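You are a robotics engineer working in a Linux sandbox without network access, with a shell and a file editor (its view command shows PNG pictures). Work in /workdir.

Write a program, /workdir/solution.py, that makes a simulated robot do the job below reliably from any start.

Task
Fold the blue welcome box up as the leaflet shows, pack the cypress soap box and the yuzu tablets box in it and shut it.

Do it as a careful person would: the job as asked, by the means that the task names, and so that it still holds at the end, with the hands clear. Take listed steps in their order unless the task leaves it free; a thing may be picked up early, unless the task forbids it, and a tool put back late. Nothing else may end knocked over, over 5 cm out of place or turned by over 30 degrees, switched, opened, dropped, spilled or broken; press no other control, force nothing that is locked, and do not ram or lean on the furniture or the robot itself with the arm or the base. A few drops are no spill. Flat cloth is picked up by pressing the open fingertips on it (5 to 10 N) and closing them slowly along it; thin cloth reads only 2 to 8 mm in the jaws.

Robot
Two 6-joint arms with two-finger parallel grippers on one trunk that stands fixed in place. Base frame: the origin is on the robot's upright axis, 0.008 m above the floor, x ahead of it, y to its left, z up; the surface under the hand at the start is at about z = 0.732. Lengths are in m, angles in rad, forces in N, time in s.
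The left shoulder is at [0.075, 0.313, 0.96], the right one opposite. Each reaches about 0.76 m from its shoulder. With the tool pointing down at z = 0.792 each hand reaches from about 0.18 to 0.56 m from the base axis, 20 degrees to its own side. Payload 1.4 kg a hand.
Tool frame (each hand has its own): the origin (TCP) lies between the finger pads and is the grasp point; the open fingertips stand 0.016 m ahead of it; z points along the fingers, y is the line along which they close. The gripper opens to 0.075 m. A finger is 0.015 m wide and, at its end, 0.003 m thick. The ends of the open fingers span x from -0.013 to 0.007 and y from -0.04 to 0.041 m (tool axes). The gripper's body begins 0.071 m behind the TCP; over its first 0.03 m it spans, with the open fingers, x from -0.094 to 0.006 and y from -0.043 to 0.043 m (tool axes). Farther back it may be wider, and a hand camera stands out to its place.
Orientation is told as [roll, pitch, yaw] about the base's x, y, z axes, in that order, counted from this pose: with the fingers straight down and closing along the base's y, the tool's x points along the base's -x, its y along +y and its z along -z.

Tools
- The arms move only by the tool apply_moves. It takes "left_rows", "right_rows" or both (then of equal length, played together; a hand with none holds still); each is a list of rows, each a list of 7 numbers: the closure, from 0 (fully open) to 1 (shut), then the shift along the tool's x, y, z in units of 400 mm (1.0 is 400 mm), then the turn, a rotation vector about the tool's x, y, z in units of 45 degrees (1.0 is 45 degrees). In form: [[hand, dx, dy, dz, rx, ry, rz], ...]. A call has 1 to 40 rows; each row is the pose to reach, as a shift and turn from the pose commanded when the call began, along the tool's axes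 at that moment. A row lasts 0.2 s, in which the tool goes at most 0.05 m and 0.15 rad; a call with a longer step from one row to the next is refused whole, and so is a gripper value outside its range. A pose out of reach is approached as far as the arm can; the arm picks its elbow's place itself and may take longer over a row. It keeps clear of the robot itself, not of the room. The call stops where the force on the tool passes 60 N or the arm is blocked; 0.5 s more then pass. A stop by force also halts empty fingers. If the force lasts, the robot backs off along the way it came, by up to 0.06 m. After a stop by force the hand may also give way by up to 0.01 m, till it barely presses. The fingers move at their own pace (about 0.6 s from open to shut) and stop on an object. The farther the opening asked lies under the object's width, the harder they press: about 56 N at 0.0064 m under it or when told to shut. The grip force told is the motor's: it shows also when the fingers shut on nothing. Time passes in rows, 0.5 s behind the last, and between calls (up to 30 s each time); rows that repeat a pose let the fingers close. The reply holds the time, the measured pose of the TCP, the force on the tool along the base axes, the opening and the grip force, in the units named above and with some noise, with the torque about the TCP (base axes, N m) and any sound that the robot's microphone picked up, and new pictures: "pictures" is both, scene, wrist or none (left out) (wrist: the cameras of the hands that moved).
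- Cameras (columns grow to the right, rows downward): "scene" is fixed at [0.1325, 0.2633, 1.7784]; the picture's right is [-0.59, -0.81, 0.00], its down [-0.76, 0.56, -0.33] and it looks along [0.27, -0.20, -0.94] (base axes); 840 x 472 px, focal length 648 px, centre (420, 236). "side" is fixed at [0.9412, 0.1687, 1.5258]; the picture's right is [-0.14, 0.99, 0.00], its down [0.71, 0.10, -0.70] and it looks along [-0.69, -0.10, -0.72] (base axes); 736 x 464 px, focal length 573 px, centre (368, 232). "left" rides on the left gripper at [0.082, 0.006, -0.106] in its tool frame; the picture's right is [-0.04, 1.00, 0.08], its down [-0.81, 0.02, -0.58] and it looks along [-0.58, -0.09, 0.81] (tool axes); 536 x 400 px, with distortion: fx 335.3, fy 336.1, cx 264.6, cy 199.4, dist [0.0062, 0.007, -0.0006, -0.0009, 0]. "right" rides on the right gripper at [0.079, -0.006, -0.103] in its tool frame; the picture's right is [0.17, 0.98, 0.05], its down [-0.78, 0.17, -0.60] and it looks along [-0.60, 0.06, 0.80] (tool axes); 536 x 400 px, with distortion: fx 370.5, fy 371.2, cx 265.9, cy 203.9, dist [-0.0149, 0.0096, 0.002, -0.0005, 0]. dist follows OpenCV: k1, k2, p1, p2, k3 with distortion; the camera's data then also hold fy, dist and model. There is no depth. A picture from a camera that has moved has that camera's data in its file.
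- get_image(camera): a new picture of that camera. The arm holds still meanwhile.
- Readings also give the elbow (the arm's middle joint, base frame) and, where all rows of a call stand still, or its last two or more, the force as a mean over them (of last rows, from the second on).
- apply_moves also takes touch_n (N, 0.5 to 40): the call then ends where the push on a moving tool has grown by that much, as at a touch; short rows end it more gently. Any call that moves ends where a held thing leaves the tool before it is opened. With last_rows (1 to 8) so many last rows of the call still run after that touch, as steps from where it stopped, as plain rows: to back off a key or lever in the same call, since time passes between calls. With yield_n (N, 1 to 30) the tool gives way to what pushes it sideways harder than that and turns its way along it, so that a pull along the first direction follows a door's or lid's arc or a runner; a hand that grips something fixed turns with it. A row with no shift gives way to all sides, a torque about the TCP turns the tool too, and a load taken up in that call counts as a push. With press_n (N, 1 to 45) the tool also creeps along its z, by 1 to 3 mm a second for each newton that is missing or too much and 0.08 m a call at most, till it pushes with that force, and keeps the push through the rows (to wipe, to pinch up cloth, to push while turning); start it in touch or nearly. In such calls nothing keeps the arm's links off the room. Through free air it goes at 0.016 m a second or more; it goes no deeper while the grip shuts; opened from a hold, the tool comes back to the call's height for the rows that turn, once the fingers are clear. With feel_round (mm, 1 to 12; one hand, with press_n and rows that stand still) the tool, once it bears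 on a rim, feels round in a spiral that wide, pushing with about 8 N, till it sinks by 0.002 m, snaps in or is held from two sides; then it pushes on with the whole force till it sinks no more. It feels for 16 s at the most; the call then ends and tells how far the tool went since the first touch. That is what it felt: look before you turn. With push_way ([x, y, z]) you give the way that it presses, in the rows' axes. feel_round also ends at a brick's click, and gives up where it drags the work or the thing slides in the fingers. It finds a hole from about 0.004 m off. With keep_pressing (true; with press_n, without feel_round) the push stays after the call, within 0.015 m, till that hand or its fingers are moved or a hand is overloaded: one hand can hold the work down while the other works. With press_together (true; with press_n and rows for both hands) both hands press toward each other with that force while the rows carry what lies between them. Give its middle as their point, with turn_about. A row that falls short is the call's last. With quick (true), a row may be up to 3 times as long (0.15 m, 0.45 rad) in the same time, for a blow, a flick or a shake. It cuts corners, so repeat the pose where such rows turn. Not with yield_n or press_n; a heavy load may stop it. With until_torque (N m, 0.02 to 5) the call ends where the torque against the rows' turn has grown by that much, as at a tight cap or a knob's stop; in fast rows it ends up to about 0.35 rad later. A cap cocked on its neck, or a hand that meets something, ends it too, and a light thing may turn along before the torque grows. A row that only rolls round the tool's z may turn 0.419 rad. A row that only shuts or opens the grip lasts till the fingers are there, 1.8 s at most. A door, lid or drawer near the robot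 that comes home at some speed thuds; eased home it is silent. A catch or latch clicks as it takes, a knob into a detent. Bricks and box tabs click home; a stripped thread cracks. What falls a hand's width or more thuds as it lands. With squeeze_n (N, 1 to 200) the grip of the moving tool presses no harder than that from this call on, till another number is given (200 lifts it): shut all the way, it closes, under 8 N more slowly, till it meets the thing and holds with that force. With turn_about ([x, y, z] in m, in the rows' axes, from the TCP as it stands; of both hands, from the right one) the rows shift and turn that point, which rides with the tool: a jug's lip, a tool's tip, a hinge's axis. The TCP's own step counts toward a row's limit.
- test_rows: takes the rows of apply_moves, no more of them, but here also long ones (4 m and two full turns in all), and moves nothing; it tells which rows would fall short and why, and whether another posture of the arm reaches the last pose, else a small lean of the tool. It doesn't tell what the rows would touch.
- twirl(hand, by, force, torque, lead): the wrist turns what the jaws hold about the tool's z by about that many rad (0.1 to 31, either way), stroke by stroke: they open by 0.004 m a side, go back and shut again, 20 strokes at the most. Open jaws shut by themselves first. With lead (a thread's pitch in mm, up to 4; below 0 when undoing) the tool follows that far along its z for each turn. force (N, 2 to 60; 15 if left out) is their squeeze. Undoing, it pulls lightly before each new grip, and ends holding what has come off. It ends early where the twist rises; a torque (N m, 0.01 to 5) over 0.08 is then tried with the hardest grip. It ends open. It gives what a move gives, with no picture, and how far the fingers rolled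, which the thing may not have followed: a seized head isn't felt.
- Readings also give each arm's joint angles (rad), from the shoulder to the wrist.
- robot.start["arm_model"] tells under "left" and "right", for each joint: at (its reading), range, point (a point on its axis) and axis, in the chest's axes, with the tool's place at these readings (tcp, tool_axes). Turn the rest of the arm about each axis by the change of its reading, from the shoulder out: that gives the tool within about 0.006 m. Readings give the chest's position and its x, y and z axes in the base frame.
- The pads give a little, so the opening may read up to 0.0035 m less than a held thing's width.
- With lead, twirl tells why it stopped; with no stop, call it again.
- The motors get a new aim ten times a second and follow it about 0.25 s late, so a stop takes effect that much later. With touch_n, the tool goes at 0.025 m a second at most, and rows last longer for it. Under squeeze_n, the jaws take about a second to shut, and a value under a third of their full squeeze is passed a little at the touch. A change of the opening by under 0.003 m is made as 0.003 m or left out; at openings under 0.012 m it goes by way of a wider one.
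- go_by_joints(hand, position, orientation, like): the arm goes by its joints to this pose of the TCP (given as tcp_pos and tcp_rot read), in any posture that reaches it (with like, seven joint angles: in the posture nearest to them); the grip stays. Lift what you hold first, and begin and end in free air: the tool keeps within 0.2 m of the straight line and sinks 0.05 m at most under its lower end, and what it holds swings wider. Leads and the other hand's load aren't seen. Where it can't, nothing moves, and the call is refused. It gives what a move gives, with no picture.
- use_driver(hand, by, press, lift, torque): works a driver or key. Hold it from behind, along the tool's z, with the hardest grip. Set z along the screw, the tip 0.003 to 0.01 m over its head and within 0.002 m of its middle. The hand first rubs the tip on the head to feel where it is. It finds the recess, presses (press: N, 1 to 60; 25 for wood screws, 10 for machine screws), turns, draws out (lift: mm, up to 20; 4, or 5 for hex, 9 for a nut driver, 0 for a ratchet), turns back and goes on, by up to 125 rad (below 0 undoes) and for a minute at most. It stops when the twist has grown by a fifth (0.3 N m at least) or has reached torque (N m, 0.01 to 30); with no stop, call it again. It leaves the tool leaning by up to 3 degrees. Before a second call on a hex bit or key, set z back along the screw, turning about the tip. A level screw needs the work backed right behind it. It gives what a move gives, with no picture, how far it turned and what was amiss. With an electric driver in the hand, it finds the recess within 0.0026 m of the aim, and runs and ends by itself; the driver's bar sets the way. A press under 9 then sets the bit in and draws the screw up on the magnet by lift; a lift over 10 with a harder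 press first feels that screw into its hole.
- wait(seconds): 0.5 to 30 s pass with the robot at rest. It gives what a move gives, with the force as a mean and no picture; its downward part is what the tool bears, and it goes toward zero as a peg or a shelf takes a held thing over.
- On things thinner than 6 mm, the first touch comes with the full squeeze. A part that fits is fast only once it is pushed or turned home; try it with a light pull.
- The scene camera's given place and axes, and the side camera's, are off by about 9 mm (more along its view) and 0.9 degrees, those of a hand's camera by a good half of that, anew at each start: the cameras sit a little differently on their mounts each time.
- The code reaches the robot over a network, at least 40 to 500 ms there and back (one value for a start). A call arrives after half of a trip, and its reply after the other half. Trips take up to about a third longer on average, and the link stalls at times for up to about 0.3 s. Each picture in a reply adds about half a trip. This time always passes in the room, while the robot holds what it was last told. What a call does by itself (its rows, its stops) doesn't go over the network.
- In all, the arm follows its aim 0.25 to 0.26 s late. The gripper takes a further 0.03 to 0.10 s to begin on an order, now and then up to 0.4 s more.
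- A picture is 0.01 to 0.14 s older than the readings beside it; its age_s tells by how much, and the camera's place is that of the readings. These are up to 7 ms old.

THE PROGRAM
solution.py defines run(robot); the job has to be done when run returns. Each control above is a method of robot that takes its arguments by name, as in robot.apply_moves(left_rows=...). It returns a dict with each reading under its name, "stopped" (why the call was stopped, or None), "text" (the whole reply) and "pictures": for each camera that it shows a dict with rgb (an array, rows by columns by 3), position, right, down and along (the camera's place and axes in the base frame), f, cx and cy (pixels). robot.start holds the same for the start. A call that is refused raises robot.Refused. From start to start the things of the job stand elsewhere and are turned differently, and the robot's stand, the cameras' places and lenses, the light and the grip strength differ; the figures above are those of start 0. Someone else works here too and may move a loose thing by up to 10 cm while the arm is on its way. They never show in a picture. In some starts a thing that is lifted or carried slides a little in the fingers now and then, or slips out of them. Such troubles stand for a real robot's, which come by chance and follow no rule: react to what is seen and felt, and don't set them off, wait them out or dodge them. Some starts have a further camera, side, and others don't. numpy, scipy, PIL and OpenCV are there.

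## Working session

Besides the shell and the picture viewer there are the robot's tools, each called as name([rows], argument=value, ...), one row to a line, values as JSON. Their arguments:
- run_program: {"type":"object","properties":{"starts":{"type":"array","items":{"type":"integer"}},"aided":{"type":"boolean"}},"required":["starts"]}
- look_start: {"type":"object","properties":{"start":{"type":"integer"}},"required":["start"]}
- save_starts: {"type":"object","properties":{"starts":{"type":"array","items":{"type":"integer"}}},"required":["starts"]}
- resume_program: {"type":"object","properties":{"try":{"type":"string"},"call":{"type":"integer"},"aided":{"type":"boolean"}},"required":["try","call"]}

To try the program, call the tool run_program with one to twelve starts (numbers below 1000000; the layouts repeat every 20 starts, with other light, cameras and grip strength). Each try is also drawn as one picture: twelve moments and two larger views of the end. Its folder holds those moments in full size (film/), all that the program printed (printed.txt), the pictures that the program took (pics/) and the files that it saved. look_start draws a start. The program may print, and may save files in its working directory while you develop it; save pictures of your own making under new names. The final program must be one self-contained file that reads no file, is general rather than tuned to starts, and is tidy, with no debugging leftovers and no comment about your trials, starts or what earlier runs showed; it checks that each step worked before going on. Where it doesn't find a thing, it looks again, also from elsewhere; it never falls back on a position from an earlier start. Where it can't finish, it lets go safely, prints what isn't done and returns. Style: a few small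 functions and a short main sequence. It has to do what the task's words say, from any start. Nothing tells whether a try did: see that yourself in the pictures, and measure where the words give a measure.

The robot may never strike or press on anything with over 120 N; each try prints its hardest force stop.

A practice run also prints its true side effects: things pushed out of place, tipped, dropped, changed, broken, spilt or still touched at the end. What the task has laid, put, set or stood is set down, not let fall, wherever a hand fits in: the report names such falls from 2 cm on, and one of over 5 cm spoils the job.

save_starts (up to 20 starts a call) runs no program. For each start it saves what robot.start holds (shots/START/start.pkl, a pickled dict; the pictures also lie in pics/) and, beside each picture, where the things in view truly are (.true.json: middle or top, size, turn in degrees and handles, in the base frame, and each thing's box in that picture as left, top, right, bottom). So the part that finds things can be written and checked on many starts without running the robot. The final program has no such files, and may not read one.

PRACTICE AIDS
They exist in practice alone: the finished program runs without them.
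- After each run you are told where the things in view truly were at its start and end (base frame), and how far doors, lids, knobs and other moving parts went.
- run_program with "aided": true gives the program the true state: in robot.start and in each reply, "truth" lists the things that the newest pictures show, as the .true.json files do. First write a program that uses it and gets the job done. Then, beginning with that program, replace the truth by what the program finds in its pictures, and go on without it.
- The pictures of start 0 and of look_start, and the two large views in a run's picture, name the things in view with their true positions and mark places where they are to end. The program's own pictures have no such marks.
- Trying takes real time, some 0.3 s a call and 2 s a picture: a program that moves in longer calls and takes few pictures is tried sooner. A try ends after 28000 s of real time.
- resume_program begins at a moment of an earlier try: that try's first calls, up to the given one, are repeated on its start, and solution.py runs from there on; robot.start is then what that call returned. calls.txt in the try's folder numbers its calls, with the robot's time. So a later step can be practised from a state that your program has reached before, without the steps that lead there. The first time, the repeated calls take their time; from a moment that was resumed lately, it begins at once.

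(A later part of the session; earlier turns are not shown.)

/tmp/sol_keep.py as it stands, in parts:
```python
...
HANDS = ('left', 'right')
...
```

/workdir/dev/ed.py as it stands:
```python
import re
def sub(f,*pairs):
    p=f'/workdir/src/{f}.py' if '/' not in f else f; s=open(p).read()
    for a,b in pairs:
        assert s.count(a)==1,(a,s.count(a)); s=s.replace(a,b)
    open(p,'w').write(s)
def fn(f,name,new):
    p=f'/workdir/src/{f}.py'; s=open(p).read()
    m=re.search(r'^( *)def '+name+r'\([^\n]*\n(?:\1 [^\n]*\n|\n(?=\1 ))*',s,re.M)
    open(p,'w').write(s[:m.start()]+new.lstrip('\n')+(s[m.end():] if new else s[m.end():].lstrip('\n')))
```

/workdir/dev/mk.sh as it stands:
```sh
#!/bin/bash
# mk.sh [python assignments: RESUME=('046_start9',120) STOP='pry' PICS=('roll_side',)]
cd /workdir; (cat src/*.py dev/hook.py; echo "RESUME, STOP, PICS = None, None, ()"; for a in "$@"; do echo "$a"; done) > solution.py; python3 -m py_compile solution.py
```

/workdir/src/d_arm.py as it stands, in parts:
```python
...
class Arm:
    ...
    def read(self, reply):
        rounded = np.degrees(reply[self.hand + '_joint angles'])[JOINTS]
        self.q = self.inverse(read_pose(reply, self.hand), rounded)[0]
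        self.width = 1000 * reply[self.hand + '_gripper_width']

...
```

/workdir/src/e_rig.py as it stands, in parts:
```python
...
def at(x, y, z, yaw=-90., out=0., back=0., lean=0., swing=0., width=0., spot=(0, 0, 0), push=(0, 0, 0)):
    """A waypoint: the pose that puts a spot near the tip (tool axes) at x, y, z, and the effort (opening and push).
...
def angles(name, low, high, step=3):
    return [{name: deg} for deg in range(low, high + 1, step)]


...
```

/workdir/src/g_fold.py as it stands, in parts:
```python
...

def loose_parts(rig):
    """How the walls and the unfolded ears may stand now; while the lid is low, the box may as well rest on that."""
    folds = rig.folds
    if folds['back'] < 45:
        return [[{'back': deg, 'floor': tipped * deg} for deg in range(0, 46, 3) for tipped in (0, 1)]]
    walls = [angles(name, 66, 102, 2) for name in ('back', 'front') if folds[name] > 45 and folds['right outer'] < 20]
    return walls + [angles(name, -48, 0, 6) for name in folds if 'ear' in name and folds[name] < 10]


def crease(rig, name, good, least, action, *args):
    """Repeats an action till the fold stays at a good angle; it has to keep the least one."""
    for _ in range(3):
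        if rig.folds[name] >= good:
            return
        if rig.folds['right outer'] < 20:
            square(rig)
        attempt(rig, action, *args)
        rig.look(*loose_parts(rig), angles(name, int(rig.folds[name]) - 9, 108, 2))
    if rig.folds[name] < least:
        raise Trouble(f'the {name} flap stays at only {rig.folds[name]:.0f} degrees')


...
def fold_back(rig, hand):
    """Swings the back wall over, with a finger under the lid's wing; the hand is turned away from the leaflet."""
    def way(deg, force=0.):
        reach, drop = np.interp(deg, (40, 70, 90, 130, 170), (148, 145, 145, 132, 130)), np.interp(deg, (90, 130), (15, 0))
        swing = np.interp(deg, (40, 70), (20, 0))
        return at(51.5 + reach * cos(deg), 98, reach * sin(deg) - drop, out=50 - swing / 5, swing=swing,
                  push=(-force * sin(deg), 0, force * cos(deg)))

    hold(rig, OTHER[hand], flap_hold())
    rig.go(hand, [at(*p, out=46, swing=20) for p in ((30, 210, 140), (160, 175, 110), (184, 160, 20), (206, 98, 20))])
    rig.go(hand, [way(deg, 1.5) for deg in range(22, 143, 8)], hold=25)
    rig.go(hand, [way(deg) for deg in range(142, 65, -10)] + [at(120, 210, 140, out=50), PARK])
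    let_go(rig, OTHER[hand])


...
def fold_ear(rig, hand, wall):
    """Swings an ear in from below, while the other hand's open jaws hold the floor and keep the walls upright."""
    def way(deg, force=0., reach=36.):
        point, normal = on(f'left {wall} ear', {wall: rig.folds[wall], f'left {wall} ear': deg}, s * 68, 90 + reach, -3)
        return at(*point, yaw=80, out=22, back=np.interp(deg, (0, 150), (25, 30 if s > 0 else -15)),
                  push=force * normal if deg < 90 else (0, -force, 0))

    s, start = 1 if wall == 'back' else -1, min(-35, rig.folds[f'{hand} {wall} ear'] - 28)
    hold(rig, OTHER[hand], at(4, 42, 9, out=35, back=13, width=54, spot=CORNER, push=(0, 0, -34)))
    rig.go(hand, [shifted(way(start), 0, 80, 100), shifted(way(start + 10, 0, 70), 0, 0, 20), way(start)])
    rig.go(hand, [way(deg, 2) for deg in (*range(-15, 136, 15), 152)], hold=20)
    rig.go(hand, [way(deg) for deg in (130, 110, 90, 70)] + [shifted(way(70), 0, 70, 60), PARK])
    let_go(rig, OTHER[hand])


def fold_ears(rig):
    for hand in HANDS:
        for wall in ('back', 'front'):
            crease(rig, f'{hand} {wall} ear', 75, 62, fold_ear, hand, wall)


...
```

```bash
cd /workdir && awk '$2>=105 && $2<=165' runs/066_start31/trace.txt | grep -v "park\|let_go\|slide+" | cut -c3-120
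```

```text
105   look 274,11,-1 e1,1,0 back-0-0
105 pry left 36 104
106 pry+7 || l 75,102,12 e1,-2,2
107 pry+8 || l 69,104,-6 e-5,0,-7
108 pry+9 || l 68,103,-5 e-3,-1,-6 w68
109 pry+10 back=9|| l 44,104,1 e-20,0,-21
110 pry+11 || l 71,101,11 e0,-3,-5
111 pry+12 floor=9|| l 74,104,111 e0,0,1
115   look 272,11,-1 e0,0,0 floor9-1 back9-0
115 pry left 36 104
116 pry+7 || l 74,103,12 e1,-1,2
117 pry+8 floor=0 back=2|| l 68,104,-6 e-6,0,-8
118 pry+9 back=8|| l 68,103,-5 e-3,-1,-6 w68
119 pry+10 back=45|box -7,-1,-1| l 59,100,10 e-5,-4,-13 w51
120 pry+11 back=18 lid=-2|box -7,0,-2| l 67,103,10 e-4,-1,-6
121 pry+12 |box -7,0,-2| l 73,105,110 e0,1,0
125   look 267,10,-2 e2,0,1 floor0-0 back18+0
125 slide 
145   look 341,6,0 e1,1,0 back18+0
145 pry right -38 45
146 pry+7 || r -75,45,11 e1,0,1
147 pry+8 || r -80,50,-4 e-4,5,-5
148 pry+9 |box -3,-1,-1| r -79,51,-4 e-6,6,-5 w70
149 pry+10 front=11|box -4,-4,-1| r -67,50,8 e-1,5,-15
150 pry+11 |box -4,-4,-1| r -90,49,17 e-17,4,1
151 pry+12 |box -3,-5,-1| r -75,45,109 e1,0,-1
155   look 339,3,-1 e1,1,0 front12-1 back17+0
155 pry right -38 45
156 pry+7 || r -76,44,11 e0,-1,1
157 pry+8 || r -80,50,-4 e-5,5,-5
158 pry+9 |box -3,-1,0| r -79,51,-4 e-6,6,-5 w68
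159 pry+10 front=50|| r -71,48,17 e-5,3,-5 w53
160 pry+11 front=19|| r -84,51,15 e-10,6,0
161 pry+12 || r -75,45,108 e1,0,-2
165   look 342,3,0 e1,1,1 front18-1 back17-0
165 fold_back left
```

```bash
cd /workdir && awk '$2>=268 && $2<=290' runs/066_start22/trace.txt | grep -v "park" | cut -c3-140; for s in runs/066_start{20,21,22,23,29,31,32,36,38} runs/062* runs/061_start{5,8,10,13}; do grep -E "lift_side\+[345] " $s/trace.txt | sed -E 's/^1 [0-9]+ lift_side//; s/ w2//; s/front=[0-9]+//; s/\| [lr] -5[0-9],[0-9,]+ e[-0-9,]+/|/; s/ [lr] -5[0-9],[0-9,]+ e[-0-9,]+//; s/\|box[^|]*\|/||/' | tr '\n' ' ' | sed 's/+3/\n+3/g' | cut -c1-170; done
```

```text
268   look 383,5,3 e0,0,1 lfe69+22 ro90+0 rt93-4 ri86+3
268 roll_side left
269 grip_front+3 || r -53,45,23 e-1,0,-2
270 grip_front+4 || r -52,45,23 e0,0,-2 w2
271 grip_front+5 || r -53,45,23 e0,0,-2 w2
272 grip_front+9 || r -53,46,22 e0,1,-3 w2
274   look 383,5,3 e0,0,1 lfe69+20
275 lift_side+3 |box -6,-3,-1| l -15,243,6 e2,0,0 r -58,49,50 e-4,4,-5 w2
276 lift_side+4 |box -6,-3,-1| l -15,202,5 e2,-1,0
277 lift_side+5 lo=12 lt=10 li=9|box -6,-3,-1| l -17,195,33 e0,1,-1 r -59,50,22 e-5,5,-3 w2
278 lift_side+6 lo=0 lt=23 li=1|box -4,-6,-1| l -20,150,83 e-3,2,-5
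279 lift_side+7 |box -4,-6,-1| l -20,217,120 e-3,3,-2
280 roll_side+8 |box -4,-6,-1| l -106,225,173 e-1,0,-2
282   look 380,-3,3 e0,-2,1 back89-2 lfe70+18 lo0+14 lt23-23 li1-0
283 turn_side_over+4 || l -14,202,13 e3,0,-2
284 turn_side_over+5 lt=27|| l -17,127,99 e0,-3,1
285 turn_side_over+6 || l -28,86,60 e-4,3,-5
286 turn_side_over+7 || l -31,95,38 e-7,8,-6
287 turn_side_over+8 || l -29,90,29 e-5,13,-7
288 turn_side_over+14 lfe=86|| l -27,86,8 e-5,4,-8
289 roll_side+11 lfe=90|| l -26,92,9 e-4,2,-8 w2
289 TROUBLE the side wall does not close up
290 retreat+8 lfe=86|| l -33,91,126 e-2,4,-4 r -53,49,126 e-1,0,-4

+3 floor=13 || r -16,242,6 e1,-1,0 +4 || r -16,206,4 e1,3,-2 +5 floor=0  ro=12 rt=8 ri=8|| r -14,197,33 e3,3,-1 
+3 || l -16,244,7 e1,1,2 +4 || l -19,202,6 e-2,-1,0 +5 lo=16 lt=8 li=8|| l -20,193,34 e-2,-1,0 

+3 floor=14 || r -16,241,8 e1,-2,2 +4 || r -15,205,4 e2,2,-2 +5 floor=0  ro=12 rt=8 ri=8|| r -13,196,34 e4,2,0 

+3 floor=13 || r -13,243,4 e5,0,-2 +4 || r -14,206,3 e3,3,-3 +5 floor=0  ro=13 rt=8 ri=7|| r -15,197,33 e2,3,-1 
+3 || l -15,243,6 e2,0,0 +4 || l -15,202,5 e2,-1,0 +5 lo=12 lt=10 li=9|| l -17,195,33 e0,1,-1 
+3 || l -16,244,8 e1,1,2 +4 || l -17,203,5 e0,0,-1 +5 lo=5 lt=33 li=3|| l -17,191,34 e0,-3,0 

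+3 floor=14 || r -15,244,7 e2,0,1 +4 || r -17,204,4 e0,1,-2 +5 floor=0  ro=14 rt=8 ri=7|| r -17,195,35 e0,0,0 
+3 || l -16,242,8 e1,-2,2 +4 || l -17,203,5 e0,0,-1 +5 lo=16 lt=8 li=8|| l -16,193,34 e1,-1,0 

+3 floor=14 || w3 r -16,244,8 e2,1,2 +4 || r -17,207,4 e0,3,-2 +5 floor=0  ro=12 rt=9 ri=8|| w3 r -14,197,33 e3,3,-1 

+3 floor=14 || r -16,244,6 e1,1,0 +4 || r -17,205,5 e0,2,-1 +5 floor=0  ro=13 rt=8 ri=7|| r -15,196,33 e2,2,-1 
+3 || l -16,244,7 e1,1,1 +4 || l -16,204,6 e1,1,0 +5 lo=14 lt=8 li=7|| l -17,195,33 e0,0,-1 

+3 floor=13 || r -18,243,7 e-1,0,1 +4 || r -17,205,5 e0,2,-1 +5 floor=0  ro=11 rt=8 ri=8|| r -16,196,32 e2,2,-2 
+3 || l -17,244,8 e0,1,2 +4 floor=2|| l -17,205,4 e0,2,-1 +5 floor=0 lo=12 lt=9 li=8|| l -15,197,33 e2,2,-1 

+3 floor=13 || r -16,244,7 e1,1,1 +4 || r -19,203,4 e-2,0,-2 +5 floor=0  ro=14 rt=8 ri=8|| r -17,194,33 e0,-1,-1 
+3 || l -15,244,6 e2,0,0 +4 || l -17,203,5 e0,0,-1 +5 lo=15 lt=8 li=7|| l -18,193,33 e-1,-1,-1 

+3 floor=14 || r -18,243,6 e-1,-1,0 +4 || r -18,206,5 e-1,2,-1 +5 floor=0  ro=12 rt=8 ri=8|| r -15,198,32 e2,4,-2 
+3 || l -15,243,8 e2,0,3 +4 || l -17,203,6 e0,0,0 +5 lo=15 lt=8 li=7|| l -16,195,33 e1,0,-1 

+3 floor=11 || r -16,243,8 e1,0,2 +4 || r -19,204,5 e-2,1,-1 +5 floor=0  ro=13 rt=9 ri=8|| r -15,196,33 e2,2,-1 
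+3 || l -16,246,8 e1,2,2 +4 || l -18,205,5 e-1,2,-1 +5 lo=14 lt=8 li=8|| l -17,195,34 e0,1,0 

+3 floor=13 || r -16,243,7 e1,0,1 +4 || r -16,205,5 e1,2,-1 +5 floor=0  ro=10 rt=9 ri=8|| r -16,197,32 e1,2,-2 
+3 || l -16,243,8 e1,0,2 +4 || l -16,203,7 e1,0,1 +5 lo=15 lt=9 li=8|| l -17,193,34 e0,-1,-1 

+3 floor=12 || r -16,243,6 e1,0,1 +4 || r -18,203,5 e-1,0,-1 +5 floor=0  ro=12 rt=8 ri=7|| r -15,196,33 e2,1,-1 
+3 || l -17,242,6 e0,-1,0 +4 || l -19,204,4 e-2,1,-2 +5 lo=16 lt=9 li=8|| l -17,193,33 e0,-1,-2 

+3 floor=14 || r -22,247,3 e-5,4,-3 +4 || r -18,209,3 e-1,6,-3 +5 floor=0  ro=10 rt=7 ri=6|| r -21,200,27 e-4,5,-7 
+3 || l -18,245,9 e-1,1,3 +4 || l -20,205,6 e-3,1,0 +5 lo=15 lt=8 li=8|| l -19,194,34 e-2,-1,0 

+3 floor=14 || r -19,244,6 e-2,1,0 +4 || r -19,203,5 e-2,0,-1 +5 floor=0  ro=14 rt=8 ri=7|| r -19,194,33 e-2,0,-1 
+3 || l -19,243,7 e-2,0,1 +4 || l -20,204,3 e-3,1,-3 +5 lo=14 lt=9 li=8|| l -19,195,32 e-1,0,-2 

+3 floor=14 || r -17,244,6 e0,1,0 +4 || r -17,207,5 e0,4,-1 +5 floor=0  ro=11 rt=9 ri=8|| r -14,198,33 e3,3,-1 
+3 || l -15,245,8 e2,2,2 +4 || l -17,204,5 e0,1,-1 +5 lo=15 lt=8 li=8|| l -17,194,33 e0,0,-1 

+3 floor=13 || r -17,244,6 e0,0,0 +4 || r -16,207,5 e1,4,-1 +5 floor=0  ro=10 rt=9 ri=9|| l -62,53,23 e-5,5,-2 r -14,198,33 e3,3,-1 
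+3 || l -14,244,7 e3,1,1 +4 || l -14,204,7 e3,1,1 +5 lo=14 lt=8 li=8|| l -15,194,33 e2,0,-1 

+3 floor=12 || r -16,243,11 e1,0,5 +4 || r -16,204,8 e1,1,2 +5 floor=0  ro=13 rt=9 ri=8|| r -15,196,37 e2,1,3 
+3 || l -16,245,7 e1,2,1 +4 || l -15,204,6 e2,1,0 +5 lo=14 lt=8 li=7|| l -17,195,34 e0,0,0 
```

```bash
cd /workdir && cp -r src /tmp/src_066 && python3 - <<'EOF'
exec(open('dev/ed.py').read())
fn('g_fold','loose_parts','''
def loose_parts(rig):
    """How the walls and the ears may stand now; while the lid is low, the box may as well rest on that."""
    folds = rig.folds
    if folds['back'] < 45:
        return [[{'back': deg, 'floor': tipped * deg} for deg in range(0, 46, 3) for tipped in (0, 1)]]
    walls = [angles(name, int(folds[name]) - 18, 102, 2) for name in ('back', 'front') if folds[name] > 45]
    ears = [angles(name, -48, 0, 6) if folds[name] < 45 else angles(name, 60, 99) for name in folds if 'ear' in name]
    return walls + ears if folds['right outer'] < 20 else []
''')
fn('g_fold','fold_ears','''
def fold_ears(rig):
    for hand, wall in 2 * list(product(HANDS, ('back', 'front'))):  # the second round is for ears that were knocked back
        crease(rig, f'{hand} {wall} ear', 78, 70, fold_ear, hand, wall)
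''')
sub('g_fold',("at(4, 42, 9, out=35","at(4, 37, 9, out=35"),
("(184, 160, 20), (206, 98, 20))])","(184, 160, 20), (206, 98, 18), (189, 98, 18))])"),
("""has to keep the least one.\"\"\"
    for _ in range(3):""","""has to keep the least one.\"\"\"
    for _ in range(4):"""))
EOF
dev/mk.sh; cat /tmp/tl.txt
```

```text
(no output)
```

run_program(starts=[21,29,35,36,37,38,39,24,25,26,27,28], aided=true)

```text
start 21: the program ran to its end; ended at 863 s after 411 calls; force stops 0; side effects: none; picture: runs/071_start21/film.png
truly, at the start (base frame, m): blue welcome box middle [0.379, -0.088, 0.733], turned -105.0 degrees; cypress soap box middle [0.518, -0.433, 0.742], turned 79.0 degrees; blue welcome box inside top [0.382, -0.089, 0.735], turned -105.0 degrees; yuzu tablets box middle [0.606, 0.207, 0.741], turned -7.0 degrees; blue welcome box right inner wall middle [0.33, -0.267, 0.733], turned to -0.0 degrees (shut 90.0, open 0.0); blue welcome box right wall top middle [0.338, -0.237, 0.733], turned to -0.0 degrees (shut 90.0, open 0.0); blue welcome box left inner wall middle [0.427, 0.092, 0.733], turned to -0.0 degrees (shut 90.0, open 0.0); blue welcome box right outer wall middle [0.346, -0.206, 0.733], turned to -0.0 degrees (shut 90.0, open 0.0); blue welcome box right back ear middle [0.425, -0.217, 0.733], turned to 0.0 degrees (shut 90.0, open 0.0)
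truly, at the end (base frame, m): blue welcome box middle [0.379, -0.007, 0.733], turned -94.0 degrees; cypress soap box middle [0.39, -0.007, 0.745], turned 88.0 degrees; blue welcome box inside top [0.383, -0.008, 0.735], turned -94.0 degrees; yuzu tablets box middle [0.391, -0.013, 0.763], turned -93.0 degrees; blue welcome box right wall top middle [0.373, -0.097, 0.791], turned to 93.1 degrees (shut 90.0, open 0.0); blue welcome box right front ear middle [0.344, -0.095, 0.761], turned to 89.4 degrees (shut 90.0, open 0.0); blue welcome box right outer wall middle [0.373, -0.101, 0.763], turned to 89.5 degrees (shut 90.0, open 0.0); blue welcome box left wall top middle [0.384, 0.083, 0.791], turned to 94.4 degrees (shut 90.0, open 0.0); blue welcome box right lid wing middle [0.375, -0.089, 0.768], turned to 91.0 degrees (shut 90.0, open 0.0); blue welcome box right inner wall middle [0.373, -0.094, 0.763], turned to 86.2 degrees (shut 90.0, open 0.0); blue welcome box left front ear middle [0.355, 0.084, 0.761], turned to 89.4 degrees (shut 90.0, open 0.0); blue welcome box right back ear middle [0.401, -0.099, 0.761], turned to 89.5 degrees (shut 90.0, open 0.0); blue welcome box left outer wall middle [0.385, 0.086, 0.763], turned to 89.5 degrees (shut 90.0, open 0.0); blue welcome box left lid wing middle [0.385, 0.074, 0.768], turned to 91.2 degrees (shut 90.0, open 0.0); blue welcome box left inner wall middle [0.384, 0.079, 0.763], turned to 84.9 degrees (shut 90.0, open 0.0); blue welcome box left back ear middle [0.413, 0.081, 0.761], turned to 89.5 degrees (shut 90.0, open 0.0)
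truly, parts that move: blue welcome box right inner wall turns from 90 (shut) to 0 (open) degrees: -0 at the start, -0.1 to 109.5 on the way, 86.2 at the end; blue welcome box right wall top turns from 90 (shut) to 0 (open) degrees: -0 at the start, -0.5 to 98.2 on the way, 93.1 at the end; blue welcome box left inner wall turns from 90 (shut) to 0 (open) degrees: -0 at the start, -0 to 110.2 on the way, 84.9 at the end; blue welcome box right outer wall turns from 90 (shut) to 0 (open) degrees: -0 at the start, -0.1 to 90.4 on the way, 89.5 at the end; blue welcome box right back ear turns from 90 (shut) to 0 (open) degrees: 0 at the start, -15.7 to 151.6 on the way, 89.5 at the end; blue welcome box right front ear turns from 90 (shut) to 0 (open) degrees: -0 at the start, -17.9 to 149.3 on the way, 89.4 at the end; blue welcome box left wall top turns from 90 (shut) to 0 (open) degrees: -0 at the start, -0 to 99.6 on the way, 94.4 at the end; blue welcome box left outer wall turns from 90 (shut) to 0 (open) degrees: -0 at the start, -0 to 90.4 on the way, 89.5 at the end
DONE 1779 s

start 29: the program ran to its end; ended at 962 s after 419 calls; force stops 0; side effects: none; picture: runs/071_start29/film.png
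truly, at the start (base frame, m): blue welcome box middle [0.345, 0.054, 0.749], turned -93.0 degrees; cypress soap box middle [0.515, -0.247, 0.757], turned 140.0 degrees; blue welcome box inside top [0.349, 0.054, 0.751], turned -93.0 degrees; yuzu tablets box middle [0.573, 0.34, 0.756], turned 129.0 degrees; blue welcome box left inner wall middle [0.356, 0.24, 0.749], turned to -0.0 degrees (shut 90.0, open 0.0); blue welcome box right inner wall middle [0.334, -0.132, 0.749], turned to -0.0 degrees (shut 90.0, open 0.0); blue welcome box left wall top middle [0.354, 0.208, 0.749], turned to -0.0 degrees (shut 90.0, open 0.0); blue welcome box left front ear middle [0.273, 0.171, 0.749], turned to -0.0 degrees (shut 90.0, open 0.0); blue welcome box right wall top middle [0.336, -0.101, 0.749], turned to -0.0 degrees (shut 90.0, open 0.0); blue welcome box left outer wall middle [0.352, 0.176, 0.749], turned to -0.0 degrees (shut 90.0, open 0.0); blue welcome box right outer wall middle [0.338, -0.068, 0.749], turned to -0.0 degrees (shut 90.0, open 0.0); blue welcome box right front ear middle [0.26, -0.054, 0.749], turned to -0.0 degrees (shut 90.0, open 0.0)
truly, at the end (base frame, m): blue welcome box middle [0.385, 0.008, 0.749], turned -94.0 degrees; cypress soap box middle [0.397, 0.006, 0.76], turned -93.0 degrees; blue welcome box inside top [0.389, 0.007, 0.751], turned -94.0 degrees; yuzu tablets box middle [0.399, 0.004, 0.778], turned 86.0 degrees; blue welcome box left wall top middle [0.391, 0.098, 0.807], turned to 93.7 degrees (shut 90.0, open 0.0); blue welcome box left front ear middle [0.361, 0.099, 0.777], turned to 89.4 degrees (shut 90.0, open 0.0); blue welcome box right wall top middle [0.379, -0.082, 0.807], turned to 91.9 degrees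 (shut 90.0, open 0.0); blue welcome box left outer wall middle [0.391, 0.101, 0.778], turned to 89.5 degrees (shut 90.0, open 0.0); blue welcome box right front ear middle [0.35, -0.081, 0.777], turned to 89.4 degrees (shut 90.0, open 0.0); blue welcome box left lid wing middle [0.391, 0.089, 0.784], turned to 91.6 degrees (shut 90.0, open 0.0); blue welcome box left inner wall middle [0.39, 0.094, 0.778], turned to 85.6 degrees (shut 90.0, open 0.0); blue welcome box right outer wall middle [0.379, -0.086, 0.778], turned to 89.5 degrees (shut 90.0, open 0.0); blue welcome box right inner wall middle [0.38, -0.079, 0.779], turned to 87.4 degrees (shut 90.0, open 0.0); blue welcome box right lid wing middle [0.381, -0.073, 0.784], turned to 92.8 degrees (shut 90.0, open 0.0); blue welcome box left back ear middle [0.419, 0.096, 0.776], turned to 89.5 degrees (shut 90.0, open 0.0); blue welcome box right back ear middle [0.408, -0.084, 0.776], turned to 89.5 degrees (shut 90.0, open 0.0)
truly, parts that move: blue welcome box left inner wall turns from 90 (shut) to 0 (open) degrees: -0 at the start, -0 to 110 on the way, 85.6 at the end; blue welcome box right inner wall turns from 90 (shut) to 0 (open) degrees: -0 at the start, -0.1 to 110 on the way, 87.4 at the end; blue welcome box left wall top turns from 90 (shut) to 0 (open) degrees: -0 at the start, -0 to 99.6 on the way, 93.7 at the end; blue welcome box left front ear turns from 90 (shut) to 0 (open) degrees: -0 at the start, -20.6 to 151.5 on the way, 89.4 at the end; blue welcome box right wall top turns from 90 (shut) to 0 (open) degrees: -0 at the start, -0.4 to 97.7 on the way, 91.9 at the end; blue welcome box left outer wall turns from 90 (shut) to 0 (open) degrees: -0 at the start, -0.1 to 90.4 on the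 way, 89.5 at the end; blue welcome box right outer wall turns from 90 (shut) to 0 (open) degrees: -0 at the start, -0.1 to 90.4 on the way, 89.5 at the end; blue welcome box right front ear turns from 90 (shut) to 0 (open) degrees: -0 at the start, -20.6 to 148.7 on the way, 89.4 at the end
DONE 1922 s

start 35: the program ran to its end; ended at 1122 s after 473 calls; force stops 0; side effects: none; picture: runs/071_start35/film.png
truly, at the start (base frame, m): blue welcome box middle [0.337, 0.101, 0.732], turned -66.0 degrees; cypress soap box middle [0.565, -0.192, 0.74], turned 124.0 degrees; blue welcome box inside top [0.34, 0.103, 0.733], turned -66.0 degrees; yuzu tablets box middle [0.494, 0.434, 0.738], turned 10.0 degrees; blue welcome box right front ear middle [0.311, -0.034, 0.732], turned to -0.0 degrees (shut 90.0, open 0.0); blue welcome box right wall top middle [0.4, -0.04, 0.732], turned to -0.0 degrees (shut 90.0, open 0.0); blue welcome box right outer wall middle [0.387, -0.011, 0.732], turned to -0.0 degrees (shut 90.0, open 0.0); blue welcome box right inner wall middle [0.413, -0.069, 0.732], turned to -0.0 degrees (shut 90.0, open 0.0); blue welcome box front wall middle [0.264, 0.068, 0.732], turned to 0.0 degrees (shut 90.0, open 0.0); blue welcome box right back ear middle [0.455, 0.031, 0.732], turned to 0.0 degrees (shut 90.0, open 0.0); blue welcome box back wall middle [0.41, 0.134, 0.732], turned to -0.0 degrees (shut 90.0, open 0.0); blue welcome box right lid wing middle [0.525, 0.072, 0.732], turned to 0.0 degrees (shut 90.0, open 0.0); blue welcome box left front ear middle [0.219, 0.171, 0.732], turned to -0.0 degrees (shut 90.0, open 0.0); blue welcome box lid middle [0.482, 0.166, 0.732], turned to -0.0 degrees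 (shut 90.0, open 0.0); blue welcome box left outer wall middle [0.287, 0.213, 0.732], turned to -0.0 degrees (shut 90.0, open 0.0); blue welcome box left back ear middle [0.363, 0.236, 0.732], turned to 0.0 degrees (shut 90.0, open 0.0)
truly, at the end (base frame, m): blue welcome box middle [0.391, 0.001, 0.732], turned -93.0 degrees; cypress soap box middle [0.404, 0.0, 0.743], turned -92.0 degrees; blue welcome box inside top [0.395, 0.001, 0.733], turned -93.0 degrees; yuzu tablets box middle [0.408, -0.002, 0.76], turned -92.0 degrees; blue welcome box left wall top middle [0.396, 0.091, 0.79], turned to 93.3 degrees (shut 90.0, open 0.0); blue welcome box right wall top middle [0.387, -0.089, 0.79], turned to 92.9 degrees (shut 90.0, open 0.0); blue welcome box left front ear middle [0.367, 0.093, 0.76], turned to 89.4 degrees (shut 90.0, open 0.0); blue welcome box right front ear middle [0.357, -0.087, 0.76], turned to 89.4 degrees (shut 90.0, open 0.0); blue welcome box left outer wall middle [0.396, 0.095, 0.761], turned to 89.5 degrees (shut 90.0, open 0.0); blue welcome box left lid wing middle [0.396, 0.083, 0.767], turned to 91.7 degrees (shut 90.0, open 0.0); blue welcome box left inner wall middle [0.396, 0.088, 0.761], turned to 86.0 degrees (shut 90.0, open 0.0); blue welcome box right outer wall middle [0.387, -0.092, 0.761], turned to 89.5 degrees (shut 90.0, open 0.0); blue welcome box right inner wall middle [0.387, -0.085, 0.761], turned to 86.4 degrees (shut 90.0, open 0.0); blue welcome box right lid wing middle [0.388, -0.081, 0.766], turned to 90.0 degrees (shut 90.0, open 0.0); blue welcome box left back ear middle [0.424, 0.09, 0.759], turned to 89.5 degrees (shut 90.0, open 0.0); blue welcome box right back ear middle [0.415, -0.09, 0.759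], turned to 89.5 degrees (shut 90.0, open 0.0)
truly, parts that move: blue welcome box right front ear turns from 90 (shut) to 0 (open) degrees: -0 at the start, -23.5 to 150.3 on the way, 89.4 at the end; blue welcome box right wall top turns from 90 (shut) to 0 (open) degrees: -0 at the start, -0.5 to 98.6 on the way, 92.9 at the end; blue welcome box right outer wall turns from 90 (shut) to 0 (open) degrees: -0 at the start, -0 to 90.4 on the way, 89.5 at the end; blue welcome box right inner wall turns from 90 (shut) to 0 (open) degrees: -0 at the start, -0 to 110 on the way, 86.4 at the end; blue welcome box front wall turns from 90 (shut) to 0 (open) degrees: 0 at the start, 0 to 147 on the way, 89.1 at the end; blue welcome box right back ear turns from 90 (shut) to 0 (open) degrees: 0 at the start, -20.8 to 145.9 on the way, 89.5 at the end; blue welcome box back wall turns from 90 (shut) to 0 (open) degrees: -0 at the start, -0 to 145.8 on the way, 91.3 at the end; blue welcome box right lid wing turns from 90 (shut) to 0 (open) degrees: 0 at the start, 0 to 157.9 on the way, 90 at the end
DONE 2171 s

start 36: the program ran to its end; ended at 917 s after 414 calls; force stops 0; side effects: none; picture: runs/071_start36/film.png
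truly, at the start (base frame, m): blue welcome box middle [0.377, -0.097, 0.743], turned -82.0 degrees; cypress soap box middle [0.551, -0.262, 0.751], turned -16.0 degrees; blue welcome box inside top [0.381, -0.097, 0.745], turned -82.0 degrees; yuzu tablets box middle [0.511, 0.309, 0.75], turned 84.0 degrees; blue welcome box right inner wall middle [0.403, -0.282, 0.743], turned to -0.0 degrees (shut 90.0, open 0.0); blue welcome box right front ear middle [0.315, -0.22, 0.743], turned to -0.0 degrees (shut 90.0, open 0.0); blue welcome box right wall top middle [0.399, -0.251, 0.743], turned to -0.0 degrees (shut 90.0, open 0.0); blue welcome box right outer wall middle [0.394, -0.219, 0.743], turned to -0.0 degrees (shut 90.0, open 0.0); blue pyjama top middle [0.573, 0.609, 0.776], its own corners (two of the hem, then the upper outer ends) [[0.615, 0.517, 0.745], [0.608, 0.609, 0.743], [0.637, 0.685, 0.746], [0.482, 0.565, 0.743]], the middle of its top edge [0.522, 0.699, 0.752], 23% lying open; blue welcome box left inner wall middle [0.352, 0.087, 0.743], turned to -0.0 degrees (shut 90.0, open 0.0); blue welcome box right back ear middle [0.471, -0.198, 0.743], turned to 0.0 degrees (shut 90.0, open 0.0)
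truly, at the end (base frame, m): blue welcome box middle [0.395, 0.015, 0.743], turned -91.0 degrees; cypress soap box middle [0.406, 0.014, 0.754], turned 89.0 degrees; blue welcome box inside top [0.399, 0.015, 0.745], turned -91.0 degrees; yuzu tablets box middle [0.404, 0.01, 0.771], turned -91.0 degrees; blue welcome box left wall top middle [0.397, 0.105, 0.801], turned to 94.4 degrees (shut 90.0, open 0.0); blue welcome box left front ear middle [0.367, 0.106, 0.771], turned to 89.4 degrees (shut 90.0, open 0.0); blue welcome box right wall top middle [0.393, -0.075, 0.801], turned to 92.4 degrees (shut 90.0, open 0.0); blue welcome box left outer wall middle [0.397, 0.109, 0.773], turned to 89.5 degrees (shut 90.0, open 0.0); blue welcome box left lid wing middle [0.398, 0.096, 0.778], turned to 92.1 degrees (shut 90.0, open 0.0); blue welcome box left inner wall middle [0.397, 0.102, 0.773], turned to 84.9 degrees (shut 90.0, open 0.0); blue welcome box right outer wall middle [0.393, -0.078, 0.773], turned to 89.5 degrees (shut 90.0, open 0.0); blue welcome box right inner wall middle [0.393, -0.071, 0.773], turned to 86.9 degrees (shut 90.0, open 0.0); blue welcome box right lid wing middle [0.394, -0.065, 0.778], turned to 94.0 degrees (shut 90.0, open 0.0); blue welcome box left back ear middle [0.425, 0.105, 0.77], turned to 89.5 degrees (shut 90.0, open 0.0); blue welcome box right back ear middle [0.421, -0.076, 0.77], turned to 89.5 degrees (shut 90.0, open 0.0); blue welcome box front wall middle [0.343, 0.016, 0.772], turned to 89.1 degrees (shut 90.0, open 0.0)
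truly, parts that move: blue welcome box right inner wall turns from 90 (shut) to 0 (open) degrees: -0 at the start, -0.1 to 111.1 on the way, 86.9 at the end; blue welcome box right front ear turns from 90 (shut) to 0 (open) degrees: -0 at the start, -16.5 to 151.7 on the way, 89.4 at the end; blue welcome box right wall top turns from 90 (shut) to 0 (open) degrees: -0 at the start, -0.5 to 98.5 on the way, 92.4 at the end; blue welcome box right outer wall turns from 90 (shut) to 0 (open) degrees: -0 at the start, -0.4 to 90.4 on the way, 89.5 at the end; blue welcome box left inner wall turns from 90 (shut) to 0 (open) degrees: -0 at the start, -0 to 111.1 on the way, 84.9 at the end; blue welcome box right back ear turns from 90 (shut) to 0 (open) degrees: 0 at the start, -16.4 to 146.1 on the way, 89.5 at the end; blue welcome box left back ear turns from 90 (shut) to 0 (open) degrees: 0 at the start, -16.4 to 148.8 on the way, 89.5 at the end; blue welcome box left wall top turns from 90 (shut) to 0 (open) degrees: -0 at the start, -0 to 99.5 on the way, 94.4 at the end
DONE 1844 s

start 37: the program ran to its end; ended at 1039 s after 458 calls; force stops 0; side effects: none; picture: runs/071_start37/film.png
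truly, at the start (base frame, m): blue welcome box middle [0.319, -0.067, 0.743], turned -101.0 degrees; cypress soap box middle [0.576, -0.334, 0.75], turned 0.0 degrees; blue welcome box inside top [0.323, -0.068, 0.744], turned -101.0 degrees; yuzu tablets box middle [0.492, 0.277, 0.75], turned 167.0 degrees; blue welcome box left wall top middle [0.347, 0.085, 0.743], turned to -0.0 degrees (shut 90.0, open 0.0); blue welcome box left outer wall middle [0.341, 0.054, 0.743], turned to -0.0 degrees (shut 90.0, open 0.0); blue welcome box left inner wall middle [0.353, 0.116, 0.743], turned to -0.0 degrees (shut 90.0, open 0.0); blue welcome box left front ear middle [0.262, 0.058, 0.743], turned to -0.0 degrees (shut 90.0, open 0.0); blue welcome box left back ear middle [0.417, 0.029, 0.743], turned to 0.0 degrees (shut 90.0, open 0.0); blue welcome box front wall middle [0.24, -0.052, 0.743], turned to 0.0 degrees (shut 90.0, open 0.0); blue welcome box back wall middle [0.398, -0.081, 0.743], turned to -0.0 degrees (shut 90.0, open 0.0); blue welcome box left lid wing middle [0.495, 0.005, 0.743], turned to 0.0 degrees (shut 90.0, open 0.0); blue welcome box lid middle [0.476, -0.096, 0.743], turned to -0.0 degrees (shut 90.0, open 0.0); blue welcome box right front ear middle [0.221, -0.163, 0.743], turned to -0.0 degrees (shut 90.0, open 0.0); blue welcome box right outer wall middle [0.297, -0.187, 0.743], turned to -0.0 degrees (shut 90.0, open 0.0); blue welcome box right back ear middle [0.376, -0.192, 0.743], turned to 0.0 degrees (shut 90.0, open 0.0)
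truly, at the end (base frame, m): blue welcome box middle [0.404, 0.024, 0.743], turned -93.0 degrees; cypress soap box middle [0.414, 0.026, 0.753], turned 87.0 degrees; blue welcome box inside top [0.408, 0.023, 0.744], turned -93.0 degrees; yuzu tablets box middle [0.409, 0.021, 0.771], turned 87.0 degrees; blue welcome box left lid wing middle [0.406, 0.105, 0.813], turned to 91.7 degrees (shut 90.0, open 0.0); blue welcome box left wall top middle [0.409, 0.114, 0.8], turned to 92.3 degrees (shut 90.0, open 0.0); blue welcome box left front ear middle [0.38, 0.115, 0.77], turned to 89.5 degrees (shut 90.0, open 0.0); blue welcome box tuck flap middle [0.35, 0.026, 0.854], turned to 49.3 degrees (shut 90.0, open 0.0); blue welcome box left outer wall middle [0.409, 0.117, 0.772], turned to 89.5 degrees (shut 90.0, open 0.0); blue welcome box left inner wall middle [0.409, 0.11, 0.772], turned to 86.9 degrees (shut 90.0, open 0.0); blue welcome box right lid wing middle [0.398, -0.058, 0.813], turned to 90.7 degrees (shut 90.0, open 0.0); blue welcome box right wall top middle [0.4, -0.067, 0.8], turned to 92.8 degrees (shut 90.0, open 0.0); blue welcome box left back ear middle [0.437, 0.112, 0.77], turned to 89.5 degrees (shut 90.0, open 0.0); blue welcome box right outer wall middle [0.4, -0.07, 0.772], turned to 89.5 degrees (shut 90.0, open 0.0); blue welcome box right inner wall middle [0.4, -0.063, 0.772], turned to 86.4 degrees (shut 90.0, open 0.0); blue welcome box lid middle [0.415, 0.023, 0.83], turned to 52.8 degrees (shut 90.0, open 0.0)
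truly, parts that move: blue welcome box left wall top turns from 90 (shut) to 0 (open) degrees: -0 at the start, -0 to 99.6 on the way, 92.3 at the end; blue welcome box left outer wall turns from 90 (shut) to 0 (open) degrees: -0 at the start, -0 to 90.4 on the way, 89.5 at the end; blue welcome box left inner wall turns from 90 (shut) to 0 (open) degrees: -0 at the start, -0 to 110.9 on the way, 86.9 at the end; blue welcome box left front ear turns from 90 (shut) to 0 (open) degrees: -0 at the start, -3.9 to 157.4 on the way, 89.5 at the end; blue welcome box left back ear turns from 90 (shut) to 0 (open) degrees: 0 at the start, -5.6 to 148.5 on the way, 89.5 at the end; blue welcome box front wall turns from 90 (shut) to 0 (open) degrees: 0 at the start, 0 to 138.5 on the way, 90.6 at the end; blue welcome box back wall turns from 90 (shut) to 0 (open) degrees: -0 at the start, -0 to 139.6 on the way, 90.9 at the end; blue welcome box left lid wing turns from 90 (shut) to 0 (open) degrees: 0 at the start, 0 to 158.5 on the way, 91.7 at the end
FAILED the lid stands open by 37 degrees 2060 s

start 38: the program ran to its end; ended at 1001 s after 442 calls; force stops 0; side effects: none; picture: runs/071_start38/film.png
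truly, at the start (base frame, m): blue welcome box middle [0.359, -0.02, 0.742], turned -105.0 degrees; cypress soap box middle [0.588, -0.226, 0.75], turned 120.0 degrees; blue welcome box inside top [0.363, -0.021, 0.744], turned -105.0 degrees; yuzu tablets box middle [0.354, 0.377, 0.749], turned 50.0 degrees; blue welcome box left inner wall middle [0.408, 0.16, 0.742], turned to -0.0 degrees (shut 90.0, open 0.0); blue welcome box left wall top middle [0.4, 0.13, 0.742], turned to -0.0 degrees (shut 90.0, open 0.0); blue welcome box left front ear middle [0.312, 0.109, 0.742], turned to -0.0 degrees (shut 90.0, open 0.0); blue welcome box left outer wall middle [0.391, 0.099, 0.742], turned to -0.0 degrees (shut 90.0, open 0.0); blue welcome box left back ear middle [0.465, 0.068, 0.742], turned to 0.0 degrees (shut 90.0, open 0.0); blue welcome box front wall middle [0.282, 0.001, 0.742], turned to 0.0 degrees (shut 90.0, open 0.0); blue welcome box left lid wing middle [0.54, 0.039, 0.742], turned to 0.0 degrees (shut 90.0, open 0.0); blue welcome box back wall middle [0.437, -0.04, 0.742], turned to -0.0 degrees (shut 90.0, open 0.0); blue welcome box right inner wall middle [0.311, -0.2, 0.742], turned to -0.0 degrees (shut 90.0, open 0.0); welcome box leaflet middle [0.684, 0.233, 0.873], turned -87.0 degrees; blue welcome box lid middle [0.513, -0.061, 0.742], turned to -0.0 degrees (shut 90.0, open 0.0); blue welcome box right wall top middle [0.319, -0.169, 0.742], turned to -0.0 degrees (shut 90.0, open 0.0)
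truly, at the end (base frame, m): blue welcome box middle [0.385, 0.021, 0.742], turned -91.0 degrees; cypress soap box middle [0.4, 0.024, 0.753], turned -90.0 degrees; blue welcome box inside top [0.389, 0.021, 0.744], turned -91.0 degrees; yuzu tablets box middle [0.393, 0.02, 0.77], turned -91.0 degrees; blue welcome box left wall top middle [0.386, 0.111, 0.8], turned to 92.3 degrees (shut 90.0, open 0.0); blue welcome box left front ear middle [0.357, 0.111, 0.77], turned to 89.4 degrees (shut 90.0, open 0.0); blue welcome box right wall top middle [0.384, -0.069, 0.8], turned to 92.6 degrees (shut 90.0, open 0.0); blue welcome box left outer wall middle [0.386, 0.115, 0.772], turned to 89.5 degrees (shut 90.0, open 0.0); blue welcome box left lid wing middle [0.387, 0.103, 0.777], turned to 91.0 degrees (shut 90.0, open 0.0); blue welcome box left inner wall middle [0.386, 0.107, 0.772], turned to 87.0 degrees (shut 90.0, open 0.0); blue welcome box right outer wall middle [0.384, -0.072, 0.772], turned to 89.5 degrees (shut 90.0, open 0.0); blue welcome box right inner wall middle [0.384, -0.065, 0.772], turned to 86.6 degrees (shut 90.0, open 0.0); blue welcome box right lid wing middle [0.385, -0.06, 0.777], turned to 91.8 degrees (shut 90.0, open 0.0); blue welcome box left back ear middle [0.414, 0.111, 0.769], turned to 89.5 degrees (shut 90.0, open 0.0); blue welcome box right back ear middle [0.413, -0.069, 0.769], turned to 89.5 degrees (shut 90.0, open 0.0); blue welcome box front wall middle [0.333, 0.022, 0.771], turned to 89.1 degrees (shut 90.0, open 0.0)
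truly, parts that move: blue welcome box left inner wall turns from 90 (shut) to 0 (open) degrees: -0 at the start, -0 to 110.3 on the way, 87 at the end; blue welcome box left wall top turns from 90 (shut) to 0 (open) degrees: -0 at the start, -0 to 99.4 on the way, 92.3 at the end; blue welcome box left front ear turns from 90 (shut) to 0 (open) degrees: -0 at the start, -17.2 to 155.9 on the way, 89.4 at the end; blue welcome box left outer wall turns from 90 (shut) to 0 (open) degrees: -0 at the start, -0 to 90.4 on the way, 89.5 at the end; blue welcome box left back ear turns from 90 (shut) to 0 (open) degrees: 0 at the start, -17.7 to 144.4 on the way, 89.5 at the end; blue welcome box front wall turns from 90 (shut) to 0 (open) degrees: 0 at the start, 0 to 144.4 on the way, 89.1 at the end; blue welcome box left lid wing turns from 90 (shut) to 0 (open) degrees: 0 at the start, -0.2 to 158.4 on the way, 91 at the end; blue welcome box back wall turns from 90 (shut) to 0 (open) degrees: -0 at the start, -0 to 144.3 on the way, 91.3 at the end
DONE 2046 s

start 39: the program ran to its end; ended at 924 s after 446 calls; force stops 0; side effects: none; picture: runs/071_start39/film.png
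truly, at the start (base frame, m): blue welcome box middle [0.393, -0.129, 0.746], turned -89.0 degrees; cypress soap box middle [0.512, -0.379, 0.754], turned 177.0 degrees; blue welcome box inside top [0.397, -0.129, 0.747], turned -89.0 degrees; yuzu tablets box middle [0.454, 0.212, 0.752], turned 118.0 degrees; blue pyjama top middle [0.562, 0.562, 0.778], its own corners (two of the hem, then the upper outer ends) [[0.6, 0.467, 0.748], [0.597, 0.559, 0.746], [0.629, 0.635, 0.748], [0.469, 0.521, 0.746]], the middle of its top edge [0.516, 0.654, 0.755], 23% lying open; blue welcome box right inner wall middle [0.397, -0.315, 0.746], turned to -0.0 degrees (shut 90.0, open 0.0); blue welcome box right front ear middle [0.316, -0.243, 0.746], turned to -0.0 degrees (shut 90.0, open 0.0); blue welcome box right wall top middle [0.396, -0.284, 0.746], turned to -0.0 degrees (shut 90.0, open 0.0); blue welcome box right outer wall middle [0.396, -0.252, 0.746], turned to -0.0 degrees (shut 90.0, open 0.0); blue welcome box left inner wall middle [0.39, 0.057, 0.746], turned to -0.0 degrees (shut 90.0, open 0.0); blue welcome box left wall top middle [0.39, 0.026, 0.746], turned to -0.0 degrees (shut 90.0, open 0.0); blue welcome box right back ear middle [0.475, -0.24, 0.746], turned to 0.0 degrees (shut 90.0, open 0.0)
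truly, at the end (base frame, m): blue welcome box middle [0.388, -0.007, 0.746], turned -90.0 degrees; cypress soap box middle [0.402, -0.006, 0.757], turned -89.0 degrees; blue welcome box inside top [0.392, -0.007, 0.747], turned -90.0 degrees; blue welcome box right wall top middle [0.388, -0.097, 0.804], turned to 92.9 degrees (shut 90.0, open 0.0); blue welcome box right front ear middle [0.359, -0.097, 0.774], turned to 89.4 degrees (shut 90.0, open 0.0); blue welcome box left wall top middle [0.389, 0.083, 0.804], turned to 93.4 degrees (shut 90.0, open 0.0); blue welcome box left front ear middle [0.359, 0.083, 0.774], turned to 89.4 degrees (shut 90.0, open 0.0); blue welcome box right outer wall middle [0.388, -0.101, 0.775], turned to 89.5 degrees (shut 90.0, open 0.0); blue welcome box right lid wing middle [0.389, -0.089, 0.781], turned to 91.3 degrees (shut 90.0, open 0.0); blue welcome box right inner wall middle [0.388, -0.093, 0.775], turned to 86.3 degrees (shut 90.0, open 0.0); blue welcome box left outer wall middle [0.389, 0.087, 0.775], turned to 89.5 degrees (shut 90.0, open 0.0); blue welcome box left inner wall middle [0.389, 0.079, 0.775], turned to 85.9 degrees (shut 90.0, open 0.0); blue welcome box left lid wing middle [0.39, 0.075, 0.781], turned to 90.6 degrees (shut 90.0, open 0.0); blue welcome box right back ear middle [0.416, -0.097, 0.773], turned to 89.5 degrees (shut 90.0, open 0.0); blue welcome box left back ear middle [0.417, 0.083, 0.773], turned to 89.5 degrees (shut 90.0, open 0.0); blue welcome box front wall middle [0.337, -0.007, 0.775], turned to 89.2 degrees (shut 90.0, open 0.0)
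truly, parts that move: blue welcome box right inner wall turns from 90 (shut) to 0 (open) degrees: -0 at the start, -0.1 to 110.6 on the way, 86.3 at the end; blue welcome box right front ear turns from 90 (shut) to 0 (open) degrees: -0 at the start, -21.7 to 150.1 on the way, 89.4 at the end; blue welcome box right wall top turns from 90 (shut) to 0 (open) degrees: -0 at the start, -0.5 to 99.1 on the way, 92.9 at the end; blue welcome box right outer wall turns from 90 (shut) to 0 (open) degrees: -0 at the start, -0.1 to 90.4 on the way, 89.5 at the end; blue welcome box left inner wall turns from 90 (shut) to 0 (open) degrees: -0 at the start, -0 to 111.2 on the way, 85.9 at the end; blue welcome box left wall top turns from 90 (shut) to 0 (open) degrees: -0 at the start, -0 to 99.7 on the way, 93.4 at the end; blue welcome box right back ear turns from 90 (shut) to 0 (open) degrees: 0 at the start, -20.3 to 149.8 on the way, 89.5 at the end; blue welcome box left outer wall turns from 90 (shut) to 0 (open) degrees: -0 at the start, -0 to 90.4 on the way, 89.5 at the end
DONE 1876 s

start 24: the program ran to its end; ended at 975 s after 442 calls; force stops 0; side effects: none; picture: runs/071_start24/film.png
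truly, at the start (base frame, m): blue welcome box middle [0.308, -0.063, 0.748], turned -111.0 degrees; cypress soap box middle [0.447, -0.425, 0.757], turned -121.0 degrees; blue welcome box inside top [0.312, -0.065, 0.75], turned -111.0 degrees; yuzu tablets box middle [0.563, 0.277, 0.754], turned -95.0 degrees; blue welcome box right inner wall middle [0.242, -0.238, 0.748], turned to -0.0 degrees (shut 90.0, open 0.0); blue welcome box right wall top middle [0.253, -0.208, 0.748], turned to -0.0 degrees (shut 90.0, open 0.0); blue welcome box left inner wall middle [0.373, 0.111, 0.748], turned to -0.0 degrees (shut 90.0, open 0.0); blue welcome box right back ear middle [0.342, -0.196, 0.748], turned to 0.0 degrees (shut 90.0, open 0.0); blue welcome box right outer wall middle [0.265, -0.178, 0.748], turned to -0.0 degrees (shut 90.0, open 0.0); blue welcome box left wall top middle [0.362, 0.082, 0.748], turned to -0.0 degrees (shut 90.0, open 0.0); blue welcome box right lid wing middle [0.421, -0.216, 0.748], turned to 0.0 degrees (shut 90.0, open 0.0); blue welcome box left front ear middle [0.273, 0.07, 0.748], turned to -0.0 degrees (shut 90.0, open 0.0); blue welcome box right front ear middle [0.194, -0.141, 0.748], turned to -0.0 degrees (shut 90.0, open 0.0); blue welcome box left outer wall middle [0.351, 0.051, 0.748], turned to -0.0 degrees (shut 90.0, open 0.0)
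truly, at the end (base frame, m): blue welcome box middle [0.392, -0.004, 0.748], turned -91.0 degrees; cypress soap box middle [0.403, -0.006, 0.76], turned -90.0 degrees; blue welcome box inside top [0.396, -0.004, 0.75], turned -91.0 degrees; yuzu tablets box middle [0.404, -0.001, 0.777], turned 90.0 degrees; blue welcome box right wall top middle [0.39, -0.094, 0.806], turned to 93.5 degrees (shut 90.0, open 0.0); blue welcome box left wall top middle [0.394, 0.086, 0.806], turned to 92.3 degrees (shut 90.0, open 0.0); blue welcome box right front ear middle [0.36, -0.093, 0.776], turned to 89.4 degrees (shut 90.0, open 0.0); blue welcome box left front ear middle [0.364, 0.087, 0.776], turned to 89.4 degrees (shut 90.0, open 0.0); blue welcome box right outer wall middle [0.39, -0.097, 0.778], turned to 89.5 degrees (shut 90.0, open 0.0); blue welcome box right inner wall middle [0.39, -0.09, 0.778], turned to 85.8 degrees (shut 90.0, open 0.0); blue welcome box right lid wing middle [0.391, -0.085, 0.783], turned to 91.4 degrees (shut 90.0, open 0.0); blue welcome box left outer wall middle [0.394, 0.09, 0.778], turned to 89.5 degrees (shut 90.0, open 0.0); blue welcome box left inner wall middle [0.393, 0.083, 0.778], turned to 87.0 degrees (shut 90.0, open 0.0); blue welcome box left lid wing middle [0.394, 0.077, 0.783], turned to 91.9 degrees (shut 90.0, open 0.0); blue welcome box right back ear middle [0.418, -0.095, 0.776], turned to 89.5 degrees (shut 90.0, open 0.0); blue welcome box left back ear middle [0.422, 0.086, 0.776], turned to 89.5 degrees (shut 90.0, open 0.0)
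truly, parts that move: blue welcome box right inner wall turns from 90 (shut) to 0 (open) degrees: -0 at the start, -0 to 109.2 on the way, 85.8 at the end; blue welcome box right wall top turns from 90 (shut) to 0 (open) degrees: -0 at the start, -0.4 to 98.8 on the way, 93.5 at the end; blue welcome box left inner wall turns from 90 (shut) to 0 (open) degrees: -0 at the start, -0 to 109.7 on the way, 87 at the end; blue welcome box right back ear turns from 90 (shut) to 0 (open) degrees: 0 at the start, -21 to 149.8 on the way, 89.5 at the end; blue welcome box right outer wall turns from 90 (shut) to 0 (open) degrees: -0 at the start, -0.1 to 90.4 on the way, 89.5 at the end; blue welcome box left wall top turns from 90 (shut) to 0 (open) degrees: -0 at the start, -0 to 99.7 on the way, 92.3 at the end; blue welcome box right lid wing turns from 90 (shut) to 0 (open) degrees: 0 at the start, 0 to 158.8 on the way, 91.4 at the end; blue welcome box left front ear turns from 90 (shut) to 0 (open) degrees: -0 at the start, -22.1 to 151.2 on the way, 89.4 at the end
DONE 1899 s

start 25: the program ran to its end; ended at 954 s after 454 calls; force stops 0; side effects: none; picture: runs/071_start25/film.png
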